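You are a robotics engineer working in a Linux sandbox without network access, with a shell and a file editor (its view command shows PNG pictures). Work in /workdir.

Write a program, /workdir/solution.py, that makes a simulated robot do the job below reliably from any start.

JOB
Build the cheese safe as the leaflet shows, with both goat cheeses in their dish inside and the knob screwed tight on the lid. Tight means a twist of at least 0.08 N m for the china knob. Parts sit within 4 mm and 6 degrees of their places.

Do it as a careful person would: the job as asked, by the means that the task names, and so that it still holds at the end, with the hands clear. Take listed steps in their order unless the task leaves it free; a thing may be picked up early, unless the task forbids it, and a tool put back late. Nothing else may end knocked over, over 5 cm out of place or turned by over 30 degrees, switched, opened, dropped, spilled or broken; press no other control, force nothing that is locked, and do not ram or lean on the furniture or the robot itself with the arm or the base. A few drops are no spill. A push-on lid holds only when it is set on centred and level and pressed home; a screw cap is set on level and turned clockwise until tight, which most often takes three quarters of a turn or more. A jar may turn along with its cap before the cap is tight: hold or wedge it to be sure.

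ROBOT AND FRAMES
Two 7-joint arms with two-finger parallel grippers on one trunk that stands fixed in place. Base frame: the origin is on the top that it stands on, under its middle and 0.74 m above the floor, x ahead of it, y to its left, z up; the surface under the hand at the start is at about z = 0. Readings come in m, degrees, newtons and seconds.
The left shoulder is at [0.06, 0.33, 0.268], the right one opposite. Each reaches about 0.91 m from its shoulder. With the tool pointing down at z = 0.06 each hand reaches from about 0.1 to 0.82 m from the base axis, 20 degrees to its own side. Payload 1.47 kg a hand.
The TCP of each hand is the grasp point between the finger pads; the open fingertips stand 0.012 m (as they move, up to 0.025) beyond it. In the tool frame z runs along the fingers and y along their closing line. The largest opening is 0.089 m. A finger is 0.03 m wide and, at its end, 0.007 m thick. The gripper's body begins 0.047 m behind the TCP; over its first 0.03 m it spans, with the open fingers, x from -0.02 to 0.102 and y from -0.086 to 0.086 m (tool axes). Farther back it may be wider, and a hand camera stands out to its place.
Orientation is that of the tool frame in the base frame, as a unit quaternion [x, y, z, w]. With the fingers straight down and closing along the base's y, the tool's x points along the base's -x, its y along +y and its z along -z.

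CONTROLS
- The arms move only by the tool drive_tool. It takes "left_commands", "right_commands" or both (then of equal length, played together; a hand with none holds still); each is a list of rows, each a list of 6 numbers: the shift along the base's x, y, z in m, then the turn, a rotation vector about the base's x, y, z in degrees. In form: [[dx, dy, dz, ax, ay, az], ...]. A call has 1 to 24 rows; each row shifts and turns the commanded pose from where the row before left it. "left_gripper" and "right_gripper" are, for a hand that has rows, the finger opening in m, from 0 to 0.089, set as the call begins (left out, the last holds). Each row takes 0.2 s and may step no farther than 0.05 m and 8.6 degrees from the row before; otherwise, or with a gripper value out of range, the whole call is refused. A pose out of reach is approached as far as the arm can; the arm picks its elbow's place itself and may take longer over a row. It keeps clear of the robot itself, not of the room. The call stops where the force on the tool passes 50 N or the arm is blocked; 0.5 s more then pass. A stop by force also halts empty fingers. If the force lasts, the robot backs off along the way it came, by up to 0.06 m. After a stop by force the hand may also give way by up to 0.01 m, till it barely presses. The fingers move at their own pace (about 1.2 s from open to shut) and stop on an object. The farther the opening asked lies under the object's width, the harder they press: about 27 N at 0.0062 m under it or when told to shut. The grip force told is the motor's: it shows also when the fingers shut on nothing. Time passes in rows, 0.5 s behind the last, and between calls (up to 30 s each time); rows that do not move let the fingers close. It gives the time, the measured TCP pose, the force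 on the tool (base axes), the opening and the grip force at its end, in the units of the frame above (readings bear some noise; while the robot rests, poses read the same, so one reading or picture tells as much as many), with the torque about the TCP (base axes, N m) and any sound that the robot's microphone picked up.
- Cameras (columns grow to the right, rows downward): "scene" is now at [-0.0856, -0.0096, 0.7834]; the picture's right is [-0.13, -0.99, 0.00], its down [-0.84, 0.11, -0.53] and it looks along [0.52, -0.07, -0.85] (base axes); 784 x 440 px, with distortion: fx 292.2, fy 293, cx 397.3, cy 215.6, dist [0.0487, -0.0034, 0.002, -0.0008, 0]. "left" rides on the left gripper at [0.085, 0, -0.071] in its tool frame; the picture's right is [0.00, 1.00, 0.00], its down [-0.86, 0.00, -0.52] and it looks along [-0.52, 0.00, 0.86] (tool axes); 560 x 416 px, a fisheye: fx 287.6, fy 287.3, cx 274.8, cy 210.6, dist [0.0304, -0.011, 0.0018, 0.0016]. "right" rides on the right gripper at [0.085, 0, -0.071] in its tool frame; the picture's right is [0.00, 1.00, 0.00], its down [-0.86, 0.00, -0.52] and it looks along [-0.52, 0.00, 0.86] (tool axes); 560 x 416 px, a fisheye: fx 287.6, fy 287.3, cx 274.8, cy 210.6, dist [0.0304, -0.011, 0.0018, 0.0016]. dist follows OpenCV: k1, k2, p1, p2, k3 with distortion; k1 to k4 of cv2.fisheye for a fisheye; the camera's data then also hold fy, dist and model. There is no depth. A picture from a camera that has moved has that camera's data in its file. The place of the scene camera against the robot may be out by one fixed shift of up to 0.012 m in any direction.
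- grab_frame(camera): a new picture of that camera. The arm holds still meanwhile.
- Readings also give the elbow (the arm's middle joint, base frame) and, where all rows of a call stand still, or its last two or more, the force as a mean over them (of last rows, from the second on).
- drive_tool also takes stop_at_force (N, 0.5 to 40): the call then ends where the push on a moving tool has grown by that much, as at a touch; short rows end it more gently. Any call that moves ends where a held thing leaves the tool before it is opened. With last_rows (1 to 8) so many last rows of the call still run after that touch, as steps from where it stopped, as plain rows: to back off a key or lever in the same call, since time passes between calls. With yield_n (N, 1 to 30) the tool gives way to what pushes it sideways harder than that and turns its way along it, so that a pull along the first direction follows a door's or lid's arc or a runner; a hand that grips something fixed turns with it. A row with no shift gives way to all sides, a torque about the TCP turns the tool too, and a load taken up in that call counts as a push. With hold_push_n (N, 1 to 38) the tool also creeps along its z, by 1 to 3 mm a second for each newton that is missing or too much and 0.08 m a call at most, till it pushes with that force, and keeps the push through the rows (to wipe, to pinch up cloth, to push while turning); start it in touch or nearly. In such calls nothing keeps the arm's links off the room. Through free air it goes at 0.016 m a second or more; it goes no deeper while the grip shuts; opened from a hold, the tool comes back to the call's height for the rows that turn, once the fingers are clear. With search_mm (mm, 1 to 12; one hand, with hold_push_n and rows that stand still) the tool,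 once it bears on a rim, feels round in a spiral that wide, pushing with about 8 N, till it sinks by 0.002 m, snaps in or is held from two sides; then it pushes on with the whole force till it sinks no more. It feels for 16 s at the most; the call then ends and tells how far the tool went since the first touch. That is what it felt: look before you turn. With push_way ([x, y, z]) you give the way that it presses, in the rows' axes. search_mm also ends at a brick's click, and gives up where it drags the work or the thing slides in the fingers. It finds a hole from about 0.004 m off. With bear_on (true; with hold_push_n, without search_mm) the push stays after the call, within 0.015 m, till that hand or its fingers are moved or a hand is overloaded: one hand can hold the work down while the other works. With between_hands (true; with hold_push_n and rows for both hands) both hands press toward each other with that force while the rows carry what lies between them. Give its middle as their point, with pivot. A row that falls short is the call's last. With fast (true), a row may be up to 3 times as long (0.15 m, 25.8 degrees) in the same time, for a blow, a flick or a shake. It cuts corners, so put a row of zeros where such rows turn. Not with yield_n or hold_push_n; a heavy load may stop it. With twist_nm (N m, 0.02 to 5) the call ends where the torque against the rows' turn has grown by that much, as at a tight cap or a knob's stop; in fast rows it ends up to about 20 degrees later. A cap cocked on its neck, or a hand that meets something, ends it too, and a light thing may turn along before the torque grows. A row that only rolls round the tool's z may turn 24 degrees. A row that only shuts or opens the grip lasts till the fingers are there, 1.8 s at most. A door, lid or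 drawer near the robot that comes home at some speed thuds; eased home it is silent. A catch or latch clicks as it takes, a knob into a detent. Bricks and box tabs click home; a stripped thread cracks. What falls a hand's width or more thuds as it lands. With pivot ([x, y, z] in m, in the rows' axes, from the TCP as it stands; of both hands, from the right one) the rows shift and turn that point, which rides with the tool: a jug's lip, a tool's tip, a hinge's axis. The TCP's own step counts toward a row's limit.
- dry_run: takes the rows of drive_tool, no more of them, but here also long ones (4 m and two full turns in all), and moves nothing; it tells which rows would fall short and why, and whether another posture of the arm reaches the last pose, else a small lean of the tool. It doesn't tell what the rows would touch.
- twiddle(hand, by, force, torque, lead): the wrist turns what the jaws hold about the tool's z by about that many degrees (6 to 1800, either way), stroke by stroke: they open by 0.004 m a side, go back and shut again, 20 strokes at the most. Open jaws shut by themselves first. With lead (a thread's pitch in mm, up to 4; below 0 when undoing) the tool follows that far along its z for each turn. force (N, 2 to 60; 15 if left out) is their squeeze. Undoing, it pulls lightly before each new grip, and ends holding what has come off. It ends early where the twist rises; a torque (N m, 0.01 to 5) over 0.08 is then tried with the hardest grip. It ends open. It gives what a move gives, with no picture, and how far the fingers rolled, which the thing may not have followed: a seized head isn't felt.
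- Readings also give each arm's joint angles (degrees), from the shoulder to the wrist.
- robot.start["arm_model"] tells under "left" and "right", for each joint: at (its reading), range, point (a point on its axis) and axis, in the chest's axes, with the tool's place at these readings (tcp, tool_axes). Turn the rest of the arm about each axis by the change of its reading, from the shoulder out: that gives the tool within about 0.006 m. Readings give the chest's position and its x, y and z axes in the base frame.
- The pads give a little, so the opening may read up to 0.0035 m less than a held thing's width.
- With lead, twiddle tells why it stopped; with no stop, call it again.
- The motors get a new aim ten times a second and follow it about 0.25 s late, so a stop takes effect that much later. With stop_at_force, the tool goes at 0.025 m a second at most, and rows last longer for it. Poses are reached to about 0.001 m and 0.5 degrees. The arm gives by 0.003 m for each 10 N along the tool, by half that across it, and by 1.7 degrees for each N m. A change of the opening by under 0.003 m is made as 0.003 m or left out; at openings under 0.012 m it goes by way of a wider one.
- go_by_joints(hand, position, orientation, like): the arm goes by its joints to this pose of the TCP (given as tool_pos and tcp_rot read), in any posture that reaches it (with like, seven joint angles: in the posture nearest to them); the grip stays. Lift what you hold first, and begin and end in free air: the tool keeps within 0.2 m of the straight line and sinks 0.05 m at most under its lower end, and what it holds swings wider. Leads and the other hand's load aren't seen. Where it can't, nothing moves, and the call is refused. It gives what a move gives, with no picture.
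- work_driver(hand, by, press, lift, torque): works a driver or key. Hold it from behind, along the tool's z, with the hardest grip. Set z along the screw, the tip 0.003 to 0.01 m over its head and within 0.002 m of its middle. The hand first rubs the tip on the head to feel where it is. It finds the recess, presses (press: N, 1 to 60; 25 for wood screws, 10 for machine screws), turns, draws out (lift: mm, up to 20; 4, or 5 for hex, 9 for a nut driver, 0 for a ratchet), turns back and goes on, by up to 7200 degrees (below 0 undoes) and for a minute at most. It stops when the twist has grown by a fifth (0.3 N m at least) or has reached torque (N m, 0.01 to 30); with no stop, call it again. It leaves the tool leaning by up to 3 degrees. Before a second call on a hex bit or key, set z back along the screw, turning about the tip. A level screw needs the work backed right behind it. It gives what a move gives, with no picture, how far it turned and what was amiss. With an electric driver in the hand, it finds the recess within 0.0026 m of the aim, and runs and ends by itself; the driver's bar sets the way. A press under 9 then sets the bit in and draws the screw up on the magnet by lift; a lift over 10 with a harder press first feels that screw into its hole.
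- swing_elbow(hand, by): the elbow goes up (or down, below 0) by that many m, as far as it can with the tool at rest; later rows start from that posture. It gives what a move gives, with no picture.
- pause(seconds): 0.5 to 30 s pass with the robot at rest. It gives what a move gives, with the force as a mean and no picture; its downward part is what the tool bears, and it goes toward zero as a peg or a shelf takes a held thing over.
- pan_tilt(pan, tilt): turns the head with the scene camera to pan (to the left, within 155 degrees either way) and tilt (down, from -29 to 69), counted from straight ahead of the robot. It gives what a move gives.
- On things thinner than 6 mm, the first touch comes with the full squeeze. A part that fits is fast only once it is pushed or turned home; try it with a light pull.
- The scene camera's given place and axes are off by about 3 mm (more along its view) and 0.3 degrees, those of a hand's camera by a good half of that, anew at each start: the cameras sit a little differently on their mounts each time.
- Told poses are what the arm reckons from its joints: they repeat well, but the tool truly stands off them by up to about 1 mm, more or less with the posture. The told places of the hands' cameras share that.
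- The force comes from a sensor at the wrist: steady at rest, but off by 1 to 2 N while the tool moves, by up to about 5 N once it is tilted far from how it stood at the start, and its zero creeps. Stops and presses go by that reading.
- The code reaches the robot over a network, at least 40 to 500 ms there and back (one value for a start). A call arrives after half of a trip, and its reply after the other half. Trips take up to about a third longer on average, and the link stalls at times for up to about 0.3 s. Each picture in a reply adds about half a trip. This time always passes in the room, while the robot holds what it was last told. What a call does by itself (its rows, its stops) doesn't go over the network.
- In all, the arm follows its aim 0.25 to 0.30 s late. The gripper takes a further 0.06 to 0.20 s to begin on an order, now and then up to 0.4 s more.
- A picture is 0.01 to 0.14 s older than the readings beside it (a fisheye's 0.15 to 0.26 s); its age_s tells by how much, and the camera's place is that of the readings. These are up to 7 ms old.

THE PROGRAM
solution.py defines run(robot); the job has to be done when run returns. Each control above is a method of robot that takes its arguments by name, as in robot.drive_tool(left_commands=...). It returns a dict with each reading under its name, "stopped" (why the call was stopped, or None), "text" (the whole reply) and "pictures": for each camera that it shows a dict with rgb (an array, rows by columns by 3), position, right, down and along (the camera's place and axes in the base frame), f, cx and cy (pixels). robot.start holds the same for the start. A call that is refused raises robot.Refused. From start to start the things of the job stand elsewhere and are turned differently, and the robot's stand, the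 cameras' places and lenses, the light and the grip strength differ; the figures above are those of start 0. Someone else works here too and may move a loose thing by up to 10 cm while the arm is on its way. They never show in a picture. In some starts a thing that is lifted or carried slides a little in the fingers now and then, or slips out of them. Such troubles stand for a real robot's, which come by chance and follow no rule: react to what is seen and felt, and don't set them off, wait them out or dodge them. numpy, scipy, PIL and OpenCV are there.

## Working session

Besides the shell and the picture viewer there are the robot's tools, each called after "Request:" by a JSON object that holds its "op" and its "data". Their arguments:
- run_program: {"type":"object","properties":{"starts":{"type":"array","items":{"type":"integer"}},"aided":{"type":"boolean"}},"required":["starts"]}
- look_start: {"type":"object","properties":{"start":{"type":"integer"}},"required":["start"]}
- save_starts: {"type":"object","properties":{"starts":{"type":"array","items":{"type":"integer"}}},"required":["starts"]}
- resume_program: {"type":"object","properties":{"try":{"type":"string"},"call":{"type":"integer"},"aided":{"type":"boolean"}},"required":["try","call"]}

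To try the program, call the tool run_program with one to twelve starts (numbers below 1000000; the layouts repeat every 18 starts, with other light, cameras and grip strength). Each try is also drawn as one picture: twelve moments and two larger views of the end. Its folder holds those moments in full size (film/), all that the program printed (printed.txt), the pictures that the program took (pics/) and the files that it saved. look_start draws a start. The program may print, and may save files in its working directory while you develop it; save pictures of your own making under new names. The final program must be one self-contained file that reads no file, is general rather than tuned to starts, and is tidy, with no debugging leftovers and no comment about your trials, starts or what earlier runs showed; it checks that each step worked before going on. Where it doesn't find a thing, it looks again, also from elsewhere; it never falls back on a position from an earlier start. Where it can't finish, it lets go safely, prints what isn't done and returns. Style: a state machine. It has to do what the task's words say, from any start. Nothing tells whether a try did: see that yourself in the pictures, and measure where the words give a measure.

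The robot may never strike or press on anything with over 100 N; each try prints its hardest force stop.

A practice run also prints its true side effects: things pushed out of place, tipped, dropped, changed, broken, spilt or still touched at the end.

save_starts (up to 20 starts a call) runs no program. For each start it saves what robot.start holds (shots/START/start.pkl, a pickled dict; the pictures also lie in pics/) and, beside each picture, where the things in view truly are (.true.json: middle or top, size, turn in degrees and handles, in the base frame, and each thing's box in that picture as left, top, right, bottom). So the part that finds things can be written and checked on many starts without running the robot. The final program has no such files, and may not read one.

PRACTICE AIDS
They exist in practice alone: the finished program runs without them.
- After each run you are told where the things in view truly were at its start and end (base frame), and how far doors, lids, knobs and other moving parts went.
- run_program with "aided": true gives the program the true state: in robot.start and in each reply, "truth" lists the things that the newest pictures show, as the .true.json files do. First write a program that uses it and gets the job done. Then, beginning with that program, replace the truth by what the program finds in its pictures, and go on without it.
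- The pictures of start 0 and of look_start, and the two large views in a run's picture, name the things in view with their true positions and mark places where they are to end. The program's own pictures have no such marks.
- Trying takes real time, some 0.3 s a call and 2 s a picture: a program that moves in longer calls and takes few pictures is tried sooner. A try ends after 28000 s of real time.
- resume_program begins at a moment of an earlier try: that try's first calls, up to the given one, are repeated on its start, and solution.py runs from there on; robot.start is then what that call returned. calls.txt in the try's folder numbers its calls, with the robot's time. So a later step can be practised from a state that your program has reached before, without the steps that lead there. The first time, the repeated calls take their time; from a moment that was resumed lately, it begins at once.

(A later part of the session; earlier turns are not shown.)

```bash
cd /workdir && cat dev/src/a_geom.py dev/src/b_shapes.py
```

```text
"""Builds the cheese safe: dish, cheeses, posts, long panels, short panels, lid and knob.

The hand cameras find each part by its edges. A state machine takes the parts to their places in
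the leaflet's order and checks each move by sight and by touch before it goes on.
"""
import copy
from dataclasses import dataclass
from enum import Enum, auto
from itertools import islice, product

import cv2
import numpy as np
from scipy.ndimage import maximum_filter1d
from scipy.spatial.transform import Rotation

MM = 1e-3
UP = np.array([0.0, 0.0, 1.0])


class Trouble(Exception):
    """Something did not go as it should."""


# ---------------------------------------------------------------- poses (4 x 4 matrices) and boxes

def unit(v):
    return v / (np.linalg.norm(v, axis=-1, keepdims=True) + 1e-12)


def frame(position=(0, 0, 0), rotation=np.eye(3)):
    pose = np.eye(4)
    pose[:3, :3], pose[:3, 3] = rotation, position
    return pose


def shift(x=0.0, y=0.0, z=0.0):
    return frame((x, y, z))


def turn(x=0.0, y=0.0, z=0.0):
    """A turn by a rotation vector in degrees."""
    return frame(rotation=cv2.Rodrigues(np.radians([x, y, z]))[0])


def nudge(step):
    """A small move, given in mm and degrees."""
    return shift(*np.multiply(step[:3], MM)) @ turn(*step[3:])


def inverse(pose):
    return frame(-pose[:3, :3].T @ pose[:3, 3], pose[:3, :3].T)


def apply(pose, points):
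    return points @ pose[:3, :3].T + pose[:3, 3]


def difference(start, end):
    """Shift (m) and rotation vector (degrees) that lead from one pose to another, in base axes."""
    rotation = Rotation.from_matrix(end[:3, :3] @ start[:3, :3].T)
    return np.r_[end[:3, 3] - start[:3, 3], rotation.as_rotvec(degrees=True)]


def moved(pose, step):
    return frame(pose[:3, 3] + step[:3], turn(*step[3:])[:3, :3] @ pose[:3, :3])


def apart(first, second):
    """Distance (m) and angle (degrees) between two poses."""
    step = difference(first, second)
    return np.linalg.norm(step[:3]), np.linalg.norm(step[3:])


def heading(pose):
    return np.degrees(np.arctan2(pose[1, 0], pose[0, 0]))


def tilt(pose):
    return np.degrees(np.arccos(np.clip(pose[2, 2], -1, 1)))


def box(middle, size):
    """A box as its pose and half sizes, from its middle and size in mm."""
    return shift(*np.multiply(middle, MM)), np.multiply(size, MM / 2)


def placed(pose, boxes, margin=0.0):
    return [(pose @ own, half + margin) for own, half in boxes]


def corners(boxes):
    signs = np.array(list(product((-1, 1), repeat=3)))
    return np.vstack([apply(pose, signs * half) for pose, half in boxes])


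def gap(first, second):
    """The least distance between two sets of boxes along separating axes; 0 or less if they meet."""
    if not first or not second:
        return np.inf
    (a, half_a), (b, half_b) = (map(np.array, zip(*boxes)) for boxes in (first, second))
    i, j = np.indices((len(a), len(b))).reshape(2, -1)
    axes_a, axes_b = a[i, :3, :3].transpose(0, 2, 1), b[j, :3, :3].transpose(0, 2, 1)
    across = unit(np.cross(axes_a[:, :, None], axes_b[:, None]).reshape(-1, 9, 3))
    axes = np.concatenate([axes_a, axes_b, across], 1)
    spans = (np.abs(axes @ (b[j, :3, 3:] - a[i, :3, 3:]))
             - np.abs(axes @ a[i, :3, :3]) @ half_a[i, :, None]
             - np.abs(axes @ b[j, :3, :3]) @ half_b[j, :, None])
    return spans.max(1).min()


def hidden(eye, points, boxes):
    """Which points lie behind one of the boxes, as seen from the eye."""
    behind = np.zeros(len(points), bool)
    for pose, half in boxes:
        start = (eye - pose[:3, 3]) @ pose[:3, :3]
        rays = (points - eye) @ pose[:3, :3] + 1e-12
        low, high = (-half - start) / rays, (half - start) / rays
        enter, leave = np.minimum(low, high).max(1), np.maximum(low, high).min(1)
        behind |= (enter < leave) & (enter < 1) & (leave > 0)
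    return behind


# ---------------------------------------------------------------- shapes (measures in mm)

def rectangle(length, width, x=0, y=0):
    return np.array([(-1, -1), (1, -1), (1, 1), (-1, 1)]) * (length / 2, width / 2) + (x, y)


def circle(radius, x=0, count=48):
    angles = np.linspace(0, 2 * np.pi, count, endpoint=False)
    return np.c_[x + radius * np.cos(angles), radius * np.sin(angles)]


def loop(outline, z):
    points = np.c_[outline, np.full(len(outline), z)]
    return list(zip(points, np.roll(points, -1, 0)))


def uprights(outline, low, high):
    return [(np.r_[point, low], np.r_[point, high]) for point in outline]


def prism(outline, low, high):
    return loop(outline, low) + loop(outline, high) + uprights(outline, low, high)


class Angular:
    """A thing that shows fixed edges."""

    def __init__(self, edges, boxes, spacing):
        points, tangents = [], []
        for start, end in edges:
            count = max(1, int(np.linalg.norm(end - start) / spacing) - 1)
            points += list(np.linspace(start, end, count + 2)[1:-1] * MM)
            tangents += [unit(end - start)] * count
        self.points, self.tangents, self.boxes = np.array(points), np.array(tangents), boxes
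        self.hull = corners(boxes) if boxes else self.points

    def outline(self, pose, picture):
        """Points on the edges that face the camera, with their directions, in the thing's frame."""
        own = placed(pose, self.boxes, -0.05 * MM)
        seen = ~hidden(picture.eye, apply(pose, self.points), own)
        return self.points[seen], self.tangents[seen]


class Round:
    """A turned thing, made of convex pieces that are given as (radius, height) pairs."""

    def __init__(self, pieces, boxes):
        self.pieces = [np.vstack([np.c_[circle(radius), np.full(48, z)] for radius, z in piece]) * MM
                       for piece in pieces]
        self.boxes, self.hull = boxes, np.vstack(self.pieces)

    def outline(self, pose, picture):
        """Points on the silhouette, with their directions, in the thing's frame."""
        flat = [picture.project(apply(pose, piece)).astype(np.float32) for piece in self.pieces]
        hulls = [cv2.convexHull(pixels, returnPoints=False)[:, 0] for pixels in flat]
        points, tangents = [], []
        for k, (piece, hull) in enumerate(zip(self.pieces, hulls)):
            ring = piece[np.r_[hull, hull[0]]]
            length = np.r_[0, np.cumsum(np.linalg.norm(np.diff(ring, axis=0), axis=1))]
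            even = np.linspace(0, length[-1], 60, endpoint=False)
            ring = np.stack([np.interp(even, length, values) for values in ring.T], 1)
            others = [flat[n][hulls[n]] for n in range(len(flat)) if n != k]
            free = [all(cv2.pointPolygonTest(other, tuple(pixel), False) < 0 for other in others)
                    for pixel in picture.project(apply(pose, ring))]
            points.append(ring[free])
            tangents.append(unit(np.roll(ring, -1, 0) - np.roll(ring, 1, 0))[free])
        return np.vstack(points), np.vstack(tangents)


def drum(diameter, low, high):
    """Boxes that together come close to a cylinder."""
    plank = [box((0, 0, (low + high) / 2), (diameter, 0.41 * diameter, high - low))]
    return [placed(turn(z=angle), plank)[0] for angle in (0, 45, 90, 135)]


def board_shape():
    return Angular(loop(rectangle(310, 260), 10), [box((0, 0, 5), (310, 260, 10))], 6)


def base_shape():
    edges = loop(rectangle(196, 156), 26) + loop(rectangle(119, 59), 26)
    for x, y in MORTISES:
        edges += loop(rectangle(21, 21, x, y), 26)
    return Angular(edges, [box((0, 0, 13), (196, 156, 26))], 3)


def dish_shape():
    edges = prism(rectangle(116, 56), 0, 16) + loop(circle(25, -28), 16) + loop(circle(25, 28), 16)
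    return Angular(edges, [box((0, 0, 8), (116, 56, 16))], 3)


def cheese_shape():
    upper = [(21.3, 29.5), (20.7, 31.8), (19.1, 33.4), (16.8, 34)]
    return Round([upper + [(22, 17)] + [(radius, 34 - z) for radius, z in upper]], drum(44, 0, 34))


def knob_shape():
    head, neck = [(9.7, 13.5), (15, 18), (15, 28), (14, 30), (12, 31)], [(9.7, 0), (9.7, 13.5)]
    return Round([head, neck], drum(30, 16, 31) + drum(19, 0, 16))


def post_shape():
    """A square post with grooves along its +x and +y faces."""
    section = np.array([(-10, -10), (10, -10), (10, -3.5), (5, -3.5), (5, 3.5), (10, 3.5),
                        (10, 10), (3.5, 10), (3.5, 5), (-3.5, 5), (-3.5, 10), (-10, 10)])
    ends = Angular(loop(section, 0) + loop(section, 115), [box((0, 0, 57.5), (20, 20, 115))], 1.5)
    sides = Angular(uprights(section[np.abs(section).max(1) == 10], 0, 115), [], 6)
    ends.points = np.vstack([ends.points, sides.points])
    ends.tangents = np.vstack([ends.tangents, sides.tangents])
    return ends


def panel_shape(length):
    return Angular(prism(rectangle(length, 6), 0, 95), [box((0, 0, 47.5), (length, 6, 95))], 3)


def lid_shape():
    """The lid, from the underside of its plug up; the stud stands on top."""
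    boxes = [box((0, 0, 12), (188, 148, 8)), box((0, 0, 4), (142, 102, 8)), box((0, 0, 22), (6, 6, 12))]
    return Angular(loop(rectangle(188, 148), 16), boxes, 3)


def fingertip(opening):
    """How far the fingertips stand beyond the TCP at this opening, in m."""
    return np.sqrt(0.055 ** 2 - (opening / 2 - 0.009) ** 2) - 0.030


def finger_boxes(opening):
    tip, inner = fingertip(opening) / MM, opening / 2 / MM
    return [box((0, side * (inner + out), tip - back), size) for side in (-1, 1)
            for out, back, size in ((3.5, 5, (30, 7, 10)), (7, 27, (30, 14, 36)), (16, 55, (36, 44, 26)))]


def hand_boxes(opening):
    return finger_boxes(opening) + HAND_BODY


# Palm, camera, the gripper's body and the wrist, in the tool's frame.
HAND_BODY = [box((0, 0, -62), (44, 172, 30)), box((62, 0, -85), (84, 50, 76)),
             box((0, 0, -125), (84, 130, 100)), box((0, 0, -235), (100, 100, 120))]
MORTISES = [(-75, -55), (75, -55), (75, 55), (-75, 55)]
DOWN = turn(y=180)
STANDING, OVERTURNED = np.eye(4), turn(x=180)
LYING = turn(x=90)
```

```bash
cd /workdir && cat dev/src/c_vision.py dev/src/d_world.py
```

```text
# ---------------------------------------------------------------- seeing

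class Picture:
    """A hand camera's fisheye picture, with the tool's pose and the camera's mount on it."""

    def __init__(self, data, tool, mount, opening):
        self.rgb = np.asarray(data["rgb"], np.float32)
        self.logarithm = np.log(cv2.GaussianBlur(self.rgb, (0, 0), 0.7) + 25)
        self.focal, self.middle = np.array([data["f"], data["fy"]]), np.array([data["cx"], data["cy"]])
        self.lens = [*data["dist"][::-1], 1]
        self.tool = tool
        self.set_pose(tool @ mount)
        rows, columns = np.indices(self.rgb.shape[:2])
        inside = np.hypot(columns - self.middle[0], rows - self.middle[1]) < 1.04 * self.focal[0]
        inside &= (rows - self.middle[1]) < 0.57 * self.focal[1]
        self.clear = np.zeros(rows.shape, np.uint8)
        self.clear[6:-6, 6:-6] = inside[6:-6, 6:-6]
        for finger in placed(tool, finger_boxes(opening), 1.5 * MM):
            shadow = cv2.convexHull(self.project(corners([finger])).astype(np.int32))
            cv2.fillConvexPoly(self.clear, shadow, 0)

    def set_pose(self, pose):
        self.pose, self.eye = pose, pose[:3, 3]

    def from_pose(self, pose):
        other = copy.copy(self)
        other.set_pose(pose)
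        return other

    def project(self, points):
        local = (points - self.eye) @ self.pose[:3, :3]
        radius = np.hypot(local[..., 0], local[..., 1]) + 1e-12
        angle = np.minimum(np.arctan2(radius, local[..., 2]), 1.5)
        bent = angle * np.polyval(self.lens, angle * angle)
        return local[..., :2] * (bent / radius)[..., None] * self.focal + self.middle

    def shows(self, pixels):
        return sample(self.clear, pixels, cv2.INTER_NEAREST) > 0

    def edges(self, shape, pose, blinds):
        """The shape's visible edge points and directions, in its own frame."""
        points, tangents = shape.outline(pose, self)
        if not len(points):
            return points, tangents
        world = apply(pose, points)
        seen = self.shows(self.project(world)[None])[0] & ~hidden(self.eye, world, blinds)
        return points[seen], tangents[seen]

    def across(self, pose, points, tangents):
        """Where edge points fall in the picture, and the direction across the edge there."""
        pixels = self.project(apply(pose, points))
        along = unit(self.project(apply(pose, points + tangents * MM)) - pixels)
        return pixels, along[:, ::-1] * (1, -1)


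def sample(image, pixels, interpolation=cv2.INTER_LINEAR):
    return cv2.remap(image, pixels.astype(np.float32), None, interpolation)


def trace(picture, shape, pose, blinds, reach):
    """Seeks each edge point within some pixels across its edge: points, pixels, normals, weights."""
    points, tangents = picture.edges(shape, pose, blinds)
    if not len(points):
        return points, np.zeros((0, 2)), np.zeros((0, 2)), np.zeros(0)
    pixels, normals = picture.across(pose, points, tangents)
    steps = np.arange(-reach - 1, reach + 1.1, 0.5)
    lines = pixels[:, None] + steps[:, None] * normals[:, None]
    along = (normals[:, ::-1] * (1, -1))[:, None]
    profile = sum(sample(picture.rgb, lines + k * along, cv2.INTER_CUBIC) for k in (-1, 0, 1)) / 3
    slope = np.linalg.norm(profile[:, 2:] - profile[:, :-2], axis=2)
    before, middle, after, steps = slope[:, :-2], slope[:, 1:-1], slope[:, 2:], steps[2:-2]
    merit = ((middle >= before) & (middle >= after)) * np.sqrt(middle) * np.exp(-0.5 * (steps / reach) ** 2)
    best = np.arange(len(points)), merit.argmax(1)
    bend = before[best] - 2 * middle[best] + after[best] - 1e-6
    offsets = steps[best[1]] + 0.25 * np.clip((before[best] - after[best]) / bend, -1, 1)
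    weights = (merit[best] > 0) * np.clip(middle[best] / 20, 0, 1) ** 2
    return points, pixels + offsets[:, None] * normals, normals, weights


def agreement(shape, pose, pictures, blinds=()):
    """The share of the shape's visible edge that the pictures show at this pose; None if it is hidden."""
    scores = []
    for picture in pictures:
        points, pixels, normals, weights = trace(picture, shape, pose, blinds, 3)
        misses = ((picture.project(apply(pose, points)) - pixels) * normals).sum(1)
        scores += list(weights * np.exp(-(misses / 0.8) ** 2))
    return np.mean(scores) if len(scores) >= 25 else None


def fit(shape, pose, pictures, doubt, blinds=(), about=None, reaches=(5, 3, 2, 1.5), mount_doubt=()):
    """Moves a pose till the shape's edges lie on those in the pictures.

    The doubts (mm and degrees, in the thing's axes or those of about) say how far off the pose may
    be. With mount_doubt the camera's mount is adjusted as well. Returns the pose and that adjustment.
    """
    about = pose if about is None else about
    doubt, own = np.r_[doubt, mount_doubt] + 1e-4, inverse(about) @ pose
    change = np.zeros(len(doubt))

    def state(change):
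        views = [p.from_pose(p.pose @ nudge(change[6:])) for p in pictures] if mount_doubt else pictures
        return about @ nudge(change[:6]) @ own, views

    def misses(change, traces):
        now, views = state(change)
        return np.concatenate([((view.project(apply(now, points)) - pixels) * normals).sum(1)
                               for view, (points, pixels, normals, _) in zip(views, traces)])

    for reach in reaches:
        now, views = state(change)
        traces = [trace(view, shape, now, blinds, reach) for view in views]
        strength = np.concatenate([found[3] for found in traces])
        miss = misses(change, traces)
        slopes = np.stack([misses(change + step, traces) - miss
                           for step in 0.01 * np.eye(len(doubt))], 1) / 0.01
        step = np.zeros(len(doubt))
        for power in (0.5, 1, 1):
            weights = strength / (1 + ((miss + slopes @ step) / (0.25 * reach)) ** 2) ** power
            normal = slopes.T @ (slopes * weights[:, None]) + np.diag(doubt ** -2)
            step = -np.linalg.solve(normal, slopes.T @ (weights * miss) + change / doubt ** 2)
        change += step
    return state(change)[0], change[6:]


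class Overview:
    """The edges of several pictures, laid over each other on level planes."""

    CELL, DIRECTIONS = 2 * MM, 12
    XS, YS = np.arange(-0.04, 0.70, CELL), np.arange(-0.66, 0.62, CELL)

    def __init__(self, pictures):
        self.pictures, self.planes = pictures, {}

    def plane(self, height):
        """One map of edge strength for each direction across an edge."""
        level = round(height / 0.004)
        if level not in self.planes:
            grid = np.stack(np.broadcast_arrays(self.XS[:, None], self.YS, level * 0.004), -1)
            angles = np.linspace(0, np.pi, self.DIRECTIONS, endpoint=False)
            total, views = np.zeros((self.DIRECTIONS, *grid.shape[:2]), np.float32), 0.1
            for picture in self.pictures:
                pixels = picture.project(grid)
                flat = sample(picture.logarithm, pixels)
                dx, dy = cv2.Sobel(flat, -1, 0, 1, scale=0.25), cv2.Sobel(flat, -1, 1, 0, scale=0.25)
                xx, xy, yy = (np.einsum("ijk,ijk->ij", a, b) for a, b in ((dx, dx), (dx, dy), (dy, dy)))
                weight = np.float32(picture.shows(pixels) * unit(picture.eye - grid)[..., 2] ** 4)
                weight *= weight > 0.15
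                strength = (xx + yy) / (xx + yy + 0.12 ** 2)
                for k, angle in enumerate(np.float32(2 * angles)):
                    match = ((xx - yy) * np.cos(angle) + 2 * xy * np.sin(angle)) / (xx + yy + 1e-9)
                    total[k] += weight * cv2.dilate(strength * np.maximum(match, 0) ** 3, np.ones((3, 3)))
                views = views + weight
            self.planes[level] = total / views
        return self.planes[level]

    def guesses(self, shape, rest, period, count):
        """The likeliest poses of a thing that rests like this, turned about the vertical."""
        above = self.pictures[0].from_pose(shift(z=0.5) @ DOWN)
        points, tangents = shape.outline(rest, above)
        points, tangents = apply(rest, points), tangents @ rest[:3, :3].T
        top = np.flatnonzero(points[:, 2] > points[:, 2].max() - 4 * MM)
        top = top[np.linspace(0, len(top) - 1, min(len(top), 48)).astype(int)]
        points, tangents = points[top], tangents[top]
        size = np.hypot(points[:, 0], points[:, 1]).max() / self.CELL
        border, maps = int(size) + 2, self.plane(points[:, 2].mean())
        rows, columns = maps.shape[1:]
        maps = np.pad(maps, ((0, 0), (border, border), (border, border)))
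        best, best_yaw = np.zeros((rows, columns), np.float32), np.zeros((rows, columns))
        for yaw in np.linspace(0, period, int(np.radians(period) * size / 2) + 1, endpoint=False):
            cells = np.round(apply(turn(z=yaw), points)[:, :2] / self.CELL).astype(int) + border
            angles = np.arctan2(tangents[:, 1], tangents[:, 0]) + np.radians(yaw + 90)
            score = np.zeros((rows, columns), np.float32)
            for (i, j), k in zip(cells, np.round(angles / np.pi * self.DIRECTIONS).astype(int)):
                score += maps[k % self.DIRECTIONS, i:i + rows, j:j + columns]
            np.copyto(best_yaw, yaw, where=score > best)
            np.maximum(best, score, out=best)
        poses = []
        for _ in range(count):
            i, j = np.unravel_index(best.argmax(), best.shape)
            poses.append((best[i, j] / len(points), shift(self.XS[i], self.YS[j]) @ turn(z=best_yaw[i, j]) @ rest))
            cv2.circle(best, (int(j), int(i)), 8, 0, -1)
        return poses


# ---------------------------------------------------------------- the parts and their places

@dataclass(eq=False)
class Kind:
    """A kind of thing, and how it is held and put in. Measures are in mm and degrees."""
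    name: str
    shape: object
    count: int
    period: int             # it looks the same after this turn about its axis; 0 if it is round
    rests: tuple            # how it may stand or lie, the usual way first
    flip: object = None     # a turn upside down that leaves it looking the same
    ways: int = 180         # the turn from one way of gripping it to the next
    pinch: float = 0        # where the pads bear, above its foot
    reach: float = 0        # how far the fingertips go beyond that
    width: float = 0        # its width between the pads
    closing: float = 0      # the opening to ask for to hold it
    depth: float = 0        # how far it sinks into its place
    play: float = 0         # how far it can shift in its place

    @property
    def opening(self):
        return self.width + 18

    def turns(self, pose):
        return [pose @ turn(z=angle) for angle in range(0, 360, self.period or 30)]

    def flips(self, pose):
        return [pose] if self.flip is None else [pose, pose @ self.flip]

    def likeness(self, pose, other):
        """Of the poses that cannot be told from this one, the one that is turned most like the other."""
        poses = [turned for flipped in self.flips(pose) for turned in self.turns(flipped)]
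        if not self.period:
            poses = [flipped @ turn(z=heading(inverse(flipped) @ other)) for flipped in self.flips(pose)]
        return min(poses, key=lambda candidate: apart(candidate, other)[1])


BOARD = Kind("board", board_shape(), 2, 180, (STANDING,))
BASE = Kind("base", base_shape(), 1, 180, (STANDING,))
DISH = Kind("dish", dish_shape(), 1, 180, (STANDING,),
            pinch=11, reach=4, width=56, closing=50, depth=5, play=3)
CHEESE = Kind("cheese", cheese_shape(), 2, 0, (STANDING, turn(y=25), turn(y=90)), shift(z=34 * MM) @ OVERTURNED,
              ways=30, pinch=17, reach=7, width=44, closing=41.8, depth=7, play=6)
POST = Kind("post", post_shape(), 4, 360, (STANDING, turn(x=90), turn(x=-90)),
            shift(z=115 * MM) @ turn(z=90) @ OVERTURNED,
            ways=90, pinch=88, reach=12, width=20, closing=12, depth=20, play=1)
LONG_PANEL, SHORT_PANEL = (
    Kind(name, panel_shape(length), 2, 180, (STANDING, LYING), shift(z=95 * MM) @ OVERTURNED,
         pinch=83, reach=14, width=6, closing=0, depth=95, play=1)
    for name, length in (("long panel", 138), ("short panel", 98)))
LID = Kind("lid", lid_shape(), 1, 180, (STANDING,),
           ways=30, pinch=23, reach=5, width=6, closing=0, depth=8, play=2)
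KNOB = Kind("knob", knob_shape(), 1, 0, (STANDING, OVERTURNED, turn(y=75), turn(y=105)),
            ways=30, pinch=22, reach=8, width=30, closing=24, depth=4.7, play=3)

KINDS = (BOARD, BASE, LID, DISH, LONG_PANEL, SHORT_PANEL, POST, CHEESE, KNOB)
CARRIERS = {CHEESE: DISH, KNOB: LID}
THREAD = 7.3 * MM           # the knob's place is where it sits on the stud; screwing takes it this far down

# The places in the base's frame, in the leaflet's order.
PLACES = ([(DISH, nudge((0, 0, 21, 0, 0, 0)))]
          + [(CHEESE, nudge((x, 0, 30, 0, 0, 0))) for x in (-28, 28)]
          + [(POST, nudge((x, y, 6, 0, 0, 90 * k))) for k, (x, y) in enumerate(MORTISES)]
          + [(LONG_PANEL, nudge((0, y, 26, 0, 0, 0))) for y in (-55, 55)]
          + [(SHORT_PANEL, nudge((x, 0, 26, 0, 0, 90))) for x in (-75, 75)]
          + [(LID, nudge((0, 0, 113, 0, 0, 0))), (KNOB, shift(z=129 * MM + THREAD))])

SHOULDERS = {"left": np.array([0.06, 0.33]), "right": np.array([0.06, -0.33])}
TABLE = [box((300, 0, -50), (2000, 2000, 100))]
TRUNK = drum(100, 0, 400) + [column for x, y in SHOULDERS.values()
                             for column in placed(shift(x, y), drum(126, 0, 15) + drum(96, 0, 400))]


@dataclass(eq=False)
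class Thing:
    kind: Kind
    pose: np.ndarray
    place: int = None       # its index in PLACES, once it sits there

    def boxes(self, margin=0.0):
        return placed(self.pose, self.kind.shape.boxes, margin)

    def middle(self):
        own = self.kind.shape.hull
        return apply(self.pose, (own.min(0) + own.max(0)) / 2)

    def heights(self):
        return apply(self.pose, self.kind.shape.hull)[:, 2]


class World:
    """What is known of the things on the table."""

    def __init__(self):
        self.things, self.keep_out = [], []

    def without(self, thing):
        other = copy.copy(self)
        other.things = [known for known in self.things if known is not thing]
        return other

    def all(self, kind):
        return [thing for thing in self.things if thing.kind is kind]

    def missing(self):
        return [kind for kind in KINDS if len(self.all(kind)) < kind.count]

    def at(self, place):
        return next((thing for thing in self.things if thing.place == place), None)

    def open_places(self):
        return [place for place in range(len(PLACES)) if not self.at(place)]

    def carrier(self, kind):
        """The thing that has the places for this kind."""
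        return next(iter(self.all(CARRIERS.get(kind, BASE))), None)

    def pose_of(self, place):
        kind, pose = PLACES[place]
        carrier = self.carrier(kind)
        if carrier is not None and carrier.place is not None:
            return carrier.pose @ inverse(PLACES[carrier.place][1]) @ pose
        return self.all(BASE)[0].pose @ pose

    def assign(self, thing):
        """Notes in which place a thing sits, if in any."""
        thing.place = None
        for place in self.open_places():
            if PLACES[place][0] is thing.kind:
                goal = self.pose_of(place)
                pose = thing.kind.likeness(thing.pose, goal)
                miss = difference(goal, pose)
                if thing.kind is KNOB:
                    miss[2] -= np.clip(miss[2], -THREAD, 0)
                if np.linalg.norm(miss[:3]) < 4 * MM and np.linalg.norm(miss[3:]) < 6:
                    thing.pose, thing.place = pose, place

    def boxes(self, *without):
        return [own for thing in self.things if thing not in without for own in thing.boxes()]

    def blinds(self, thing):
        """What may hide this thing's edges."""
        return [own for other in self.things if other is not thing and other.kind not in (BOARD, BASE, DISH)
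                for own in other.boxes(0.5 * MM)]

    def move(self, thing, pose):
        """Notes a thing's new pose; the base takes along all that sits in it."""
        if thing.kind is BASE:
            for other in self.things:
                if other.place is not None:
                    other.pose = pose @ inverse(thing.pose) @ other.pose
        thing.pose = pose

    def fence(self):
        """Keeps the hands off what lies behind the boards, and off the leaflet behind the lid's board."""
        board = min(self.all(BOARD), key=lambda thing: apart(thing.pose, self.all(LID)[0].pose)[0])
        edge = BOARD.likeness(board.pose, STANDING) @ shift(0.165)
        self.keep_out = (placed(edge, [box((150, 0, 35), (300, 1200, 70))])
                         + placed(edge @ turn(y=15), [box((100, -70, 150), (200, 500, 300))]))
```

```bash
cd /workdir && cat dev/src/e_search.py dev/src/f_arm.py dev/src/g_plan.py
```

```text
# ---------------------------------------------------------------- finding things

SEEN = 0.4                  # the least agreement at which a thing counts as seen
SEEN_CLOSE = 0.25           # the same in a single picture close up
USUAL_LEVELS = {BOARD: (0,), BASE: (0,), LID: (0.022,)}
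LEVELS = (0.010, 0, 0.026, 0.038, 0.129)


def measure(world, thing, pictures, doubt=(4, 4, 1.5), lean=0, blinds=(), reaches=(5, 3, 2, 1.5)):
    """Fits a thing to the pictures; lean is the doubt about its lean. Gives its pose and agreement."""
    shape, blinds = thing.kind.shape, world.blinds(thing) + list(blinds)
    spin = 3 if thing.kind.period else lean
    pose = fit(shape, thing.pose, pictures, (*doubt, lean, lean, spin), blinds, frame(thing.middle()), reaches)[0]
    return pose, agreement(shape, pose, pictures, blinds)


def attitudes(thing):
    """Other ways in which a thing at this spot may stand, lie or lean, each with the doubt about its lean."""
    kind = thing.kind
    if kind.period:
        return [] if kind in (BOARD, BASE) else [(thing.pose, 12)]
    found = []
    for rest in kind.rests:
        upright = abs(rest[2, 2]) > 0.999
        for bearing in range(0, 360, 360 if upright else 60):
            pose = turn(z=bearing) @ rest
            found.append((frame(thing.middle() - Thing(kind, pose).middle()) @ pose, 0 if upright else 12))
    return found


def settle(world, thing, pictures):
    """Gives a thing the attitude that best explains the pictures, and tells its agreement."""
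    best, others = (0, 0, thing.pose), world.boxes(thing) + TABLE
    for pose, lean in [(thing.pose, 0)] + attitudes(thing):
        trial = Thing(thing.kind, pose)
        for _ in range(2 if lean else 1):
            trial.pose, score = measure(world.without(thing), trial, pictures, (4, 4, 4 if lean else 1.5), lean)
        contact = gap(trial.boxes(), others)
        if score and contact > -5 * MM and (thing.kind.period or contact < 4 * MM):
            best = max(best, (score - 0.1 * (lean > 0), score, trial.pose), key=lambda entry: entry[0])
    thing.pose = best[2]
    if not thing.kind.period and 1 < tilt(thing.pose) < 179:
        axis = thing.pose[:3, 2]
        thing.pose = frame(thing.pose[:3, 3]) @ turn(z=np.degrees(np.arctan2(axis[1], axis[0]))) @ turn(y=tilt(thing.pose))
    return best[1]


def seek(world, kind, overview, rests, levels):
    """Adds to the world the missing things of a kind that the pictures show resting like this."""
    pictures, guesses = overview.pictures, []
    for rest, level in product(rests, levels):
        rest = shift(z=level - Thing(kind, rest).heights().min()) @ rest
        for _, pose in overview.guesses(kind.shape, rest, kind.period, 3 * kind.count + 4):
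            thing = Thing(kind, pose)
            if gap(thing.boxes(), world.boxes()) > -12 * MM:
                thing.pose, score = measure(world, thing, pictures)
                guesses.append((score or 0, thing))
    shortlist = []
    for _, thing in sorted(guesses, key=lambda entry: -entry[0]):
        if all(apart(thing.pose, other.pose)[0] > 4 * MM for other in shortlist):
            shortlist.append(thing)
    scores = [(settle(world, thing, pictures), thing) for thing in shortlist[:2 * kind.count + 3]]
    for score, thing in sorted(scores, key=lambda entry: -entry[0]):
        if score >= SEEN and len(world.all(kind)) < kind.count and gap(thing.boxes(), world.boxes()) > -5 * MM:
            thing.score = score
            world.things.append(thing)


def take_stock(world, pictures, kinds=KINDS):
    """Checks the known things against the pictures, and seeks those that have gone or are unknown."""
    overview = Overview(pictures)
    for kind in kinds:
        for thing in world.all(kind):
            pose, score = measure(world, thing, pictures)
            if score is not None and score >= SEEN:
                world.move(thing, pose)
            elif score is not None:
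                world.things.remove(thing)
        usual = USUAL_LEVELS.get(kind, LEVELS[:2])
        for rests, levels in ((kind.rests[:1], usual), (kind.rests, LEVELS)):
            if len(world.all(kind)) < kind.count:
                seek(world, kind, overview, rests if kind.period else rests[:1], levels)


def calibrate(arm, world, pictures):
    """Works out where the camera truly sits on the hand, from several views of the level base."""
    base = world.all(BASE)[0]
    for reaches in ((8, 5, 3, 2), (2, 1.5)):
        views = [picture.from_pose(picture.tool @ arm.mount) for picture in pictures]
        level = shift(*base.pose[:2, 3]) @ turn(z=heading(base.pose))
        base.pose, change = fit(BASE.shape, level, views, (5, 5, 0, 0, 0, 2), world.blinds(base),
                                reaches=reaches, mount_doubt=(2, 2, 2, 0.3, 0.3, 0.3))
        arm.mount = arm.mount @ nudge(change)
    for picture in pictures:
        picture.set_pose(picture.tool @ arm.mount)


# ---------------------------------------------------------------- an arm

def camera_pose(data):
    axes = np.array([data["right"], data["down"], data["along"]]).T
    return frame(data["position"], Rotation.from_matrix(axes).as_matrix())


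class Arm:
    """One arm: where it is told to be (aim), where it is (pose), and what it feels and sees."""

    STILL = np.zeros(6)

    def __init__(self, robot, side):
        self.robot, self.side, self.shoulder = robot, side, SHOULDERS[side]
        self.outward = np.sign(self.shoulder[1])
        self.call(robot.pause, seconds=0.5)
        self.aim, self.parked = self.pose, False
        data = robot.grab_frame(camera=side)["pictures"][side]
        self.told_mount = self.mount = inverse(self.pose) @ camera_pose(data)

    def call(self, control, **arguments):
        try:
            reply = control(**arguments)
        except self.robot.Refused as refusal:
            raise Trouble(f"a move was refused ({refusal})") from refusal
        rotation = Rotation.from_quat(reply[f"{self.side}_tcp_rot"]).as_matrix()
        self.pose = frame(reply[f"{self.side}_tool_pos"], rotation)
        self.lift = reply[f"{self.side}_force"][2]
        self.width, self.squeeze = reply[f"{self.side}_grip_width"], reply[f"{self.side}_grasp_force"]
        return reply

    def look(self):
        data = self.robot.grab_frame(camera=self.side)["pictures"][self.side]
        self.pose = camera_pose(data) @ inverse(self.told_mount)
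        return Picture(data, self.pose, self.mount, self.width)

    def drive(self, rows, opening=None, guard=None):
        """Plays rows. With a guard (N) it may end at a touch, and tells whether it did."""
        options = {} if guard is None else {"stop_at_force": guard}
        if opening is not None:
            options[f"{self.side}_gripper"] = float(opening * MM)
        self.parked = False
        for first in range(0, len(rows), 24):
            batch = np.array(rows[first:first + 24])
            stop = self.call(self.robot.drive_tool, **{f"{self.side}_commands": batch.tolist()}, **options)["stopped"]
            if stop:
                self.aim = self.pose
                if guard is None or "left the tool" in stop:
                    raise Trouble(stop)
                return True
            for row in batch:
                self.aim = moved(self.aim, row)
        return False

    def follow(self, poses, step=30, rest=4, **options):
        """Goes through the poses in steps of so many mm, and comes to rest."""
        rows = []
        for start, end in zip([self.aim, *poses], poses):
            distance, angle = apart(start, end)
            count = int(np.ceil(max(distance / (step * MM), angle / 8.4) - 1e-3))
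            rows += [difference(start, end) / max(count, 1)] * count
        return self.drive(rows + [self.STILL] * rest, **options)

    def travel(self, poses, **options):
        self.follow(poses, **options)
        distance, angle = apart(self.pose, self.aim)
        if distance > 6 * MM or angle > 4:
            self.aim = self.pose
            raise Trouble(f"the {self.side} hand did not get where it was sent")

    def grip(self, opening):
        self.drive([self.STILL] * 2, opening)

    def feel(self, distance, limit):
        """Goes down so many mm, one at a time, till the tool is borne up by that force; tells whether it is."""
        for _ in range(round(distance)):
            if self.lift > limit:
                break
            self.drive([np.array([0, 0, -MM, 0, 0, 0]), self.STILL])
        return self.lift > limit

    def reaches(self, poses):
        rows = [difference(start, end).tolist() for start, end in zip([self.aim, *poses], poses)]
        try:
            return "fall short" not in self.robot.dry_run(**{f"{self.side}_commands": rows})["text"]
        except self.robot.Refused:
            return False

    def unwind(self):
        """Takes up its plain posture where it stands."""
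        bearing = -self.outward * self.polar(self.aim)[1]
        self.call(self.robot.go_by_joints, hand=self.side, position=self.aim[:3, 3].tolist(),
                  orientation=Rotation.from_matrix(self.aim[:3, :3]).as_quat().tolist(),
                  like=[float(bearing), 0, 0, 100, 0, 80, 0])

    def twiddle(self, **arguments):
        reply = self.call(self.robot.twiddle, hand=self.side, **arguments)
        self.aim = self.pose
        return reply

    def polar(self, pose):
        """A tool pose as radius and bearing from the shoulder, height, yaw from that bearing, and lean."""
        x, y = pose[:2, 3] - self.shoulder
        bearing = np.degrees(np.arctan2(y, x))
        lean = unit(np.cross(pose[:3, 2], UP)) * (180 - tilt(pose))
        yaw = heading(turn(*-lean) @ pose @ DOWN)
        return np.r_[np.hypot(x, y), bearing, pose[2, 3], (yaw - bearing) % 360, apply(turn(z=-yaw), lean)[:2]]

    def unpolar(self, radius, bearing, height, yaw=180, *lean):
        return shift(*self.shoulder, height) @ turn(z=bearing) @ shift(radius) @ turn(z=yaw) @ turn(*lean) @ DOWN


# ---------------------------------------------------------------- planning

CLEARANCE = 30 * MM
HOLDERS = [box((300, 0, 0), (2000, 2000, 50))]      # holders and clips stand about this high


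@dataclass
class Job:
    """The move of one thing."""
    arm: Arm
    thing: Thing
    grip: np.ndarray        # the tool's pose in the thing's frame
    goal: np.ndarray
    place: int              # None where the thing is only set down

    def boxes(self):
        """The hand with its load, in the tool's frame."""
        return hand_boxes(self.thing.kind.opening * MM) + placed(inverse(self.grip), self.thing.kind.shape.boxes)

    def depth(self):
        return 0 if self.place is None else self.thing.kind.depth


def cleared(pose, boxes, obstacles):
    """The pose, raised till the boxes that ride on it are well clear of the obstacles."""
    while (lack := CLEARANCE - gap(placed(pose, boxes), obstacles)) > 0 and pose[2, 3] < 0.45:
        pose = shift(z=np.clip(lack, 5 * MM, CLEARANCE)) @ pose
    return pose


def route(arm, start, end, boxes, obstacles):
    """Poses that lead up from the start, out from the trunk and round the shoulder, to over the end."""
    keys = [arm.polar(pose) for pose in (start, start, end, end)]
    for key, pose in ((keys[1], start), (keys[2], end)):
        key[:2] = arm.polar(shift(max(pose[0, 3], 0.29), pose[1, 3]) @ DOWN)[:2]
    line = [keys[0]]
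    for first, second in zip(keys, keys[1:]):
        radius, bearing, _, yaw, *lean = second - first
        length = np.hypot(radius, np.radians(bearing) * max(first[0], second[0]))
        count = np.ceil(max(length / 0.04, (abs(bearing + yaw) + np.linalg.norm(lean)) / 13) - 1e-3)
        line += list(np.linspace(first, second, int(count) + 1)[1:])
    line = np.array(line)
    heights = [cleared(arm.unpolar(*point), boxes, obstacles + HOLDERS)[2, 3] for point in line]
    heights = maximum_filter1d(heights, 3)
    line[:, 2] = np.minimum(np.maximum.accumulate(heights), np.maximum.accumulate(heights[::-1])[::-1])
    return [arm.unpolar(*point) for point in line]


def thinned(path):
    return [path[k] for k in np.unique(np.linspace(0, len(path) - 1, 10).round().astype(int))]


def grips(kind):
    """The tool's poses on a thing, in its frame, each with a penalty for a poorer hold."""
    holds = ((0, 0, kind.reach), (1, 7, 4), (1, -7, 4), (3, 0, 0))
    for way, pitch, (penalty, aside, reach) in product(range(0, 360, kind.ways), range(-150, 151, 15), holds):
        yield penalty, (shift(z=kind.pinch * MM) @ turn(z=way) @ DOWN @ turn(y=pitch)
                        @ shift(aside * MM, 0, reach * MM - fingertip(kind.width * MM)))


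def strain(arm, tool):
    """How awkward a tool pose is for an arm; infinite if it is plainly out of reach."""
    lean = 180 - tilt(tool)
    wrist = np.linalg.norm(tool[:2, 3] - 0.27 * tool[:2, 2] - arm.shoulder)
    if lean > 62 or not 0.19 < wrist < 0.73:
        return np.inf
    yaw = abs(arm.polar(tool)[3] - 180)
    return np.inf if yaw > 165 else lean / 12 + (yaw / 130) ** 2 + 2 * wrist + 30 * max(0.24 - wrist, 0)


def has_room(world, thing, pose, grip):
    """Whether the hand, open or shut, is free at this grip on a thing in this pose."""
    kind, tool, others = thing.kind, pose @ grip, world.boxes(thing) + TABLE + TRUNK + world.keep_out
    fingers = finger_boxes(kind.opening * MM) + finger_boxes(kind.width * MM)
    return (gap(placed(tool, fingers), others) > 1.4 * MM
            and gap(placed(tool, HAND_BODY), others + placed(pose, kind.shape.boxes)) > 6 * MM)


def jobs(world, arms, things, goals):
    """The ways of taking one of the things to one of the goals, the easiest first."""
    kind, options = things[0].kind, []
    for arm, thing, (penalty, grip) in product(arms, things, grips(kind)):
        axial = grip[2, 2] < -0.999 and penalty == 0
        for pose in kind.flips(thing.pose):
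            first = penalty + strain(arm, pose @ grip)
            for place, goal in goals if first < np.inf else ():
                if axial or kind is not KNOB or place is None:
                    options.append((first + strain(arm, goal @ grip), pose, Job(arm, thing, grip, goal, place)))
    known = {}
    for cost, pose, job in sorted(options, key=lambda option: option[0]):
        if cost == np.inf:
            return
        for end in (pose, job.goal):
            key = landmark(end @ job.grip)
            if key not in known:
                known[key] = has_room(world, job.thing, end, job.grip)
            if not known[key]:
                break
        else:
            yield pose, job


def landmark(pose):
    """A key that is the same for poses that are all but the same."""
    return tuple(np.round(np.r_[pose[:3, 3] / (2 * MM), pose[:3, :3].ravel() * 20]).astype(int))


def free_spots(world, thing, arms):
    """For each arm the roomiest spots on the table near the thing, where it can be gripped anew."""
    others, spots = world.boxes(thing) + TRUNK + world.keep_out, []
    for x, y in product(np.arange(0.14, 0.5, 0.03), np.arange(-0.55, 0.43, 0.03)):
        room = gap([box((x / MM, y / MM, 20), (30, 30, 40))], others)
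        if room > 20 * MM:
            spots.append((0.05 * apart(shift(x, y), thing.pose)[0] - min(room, 0.07), x, y))
    chosen = set()
    for arm in arms:
        near = [(x, y) for _, x, y in sorted(spots) if 0.27 < np.linalg.norm((x, y) - arm.shoulder) < 0.65]
        chosen.update(near[:1] + [spot for spot in near if np.linalg.norm(np.subtract(spot, near[0])) > 0.1][:1])
    return sorted(chosen)
```

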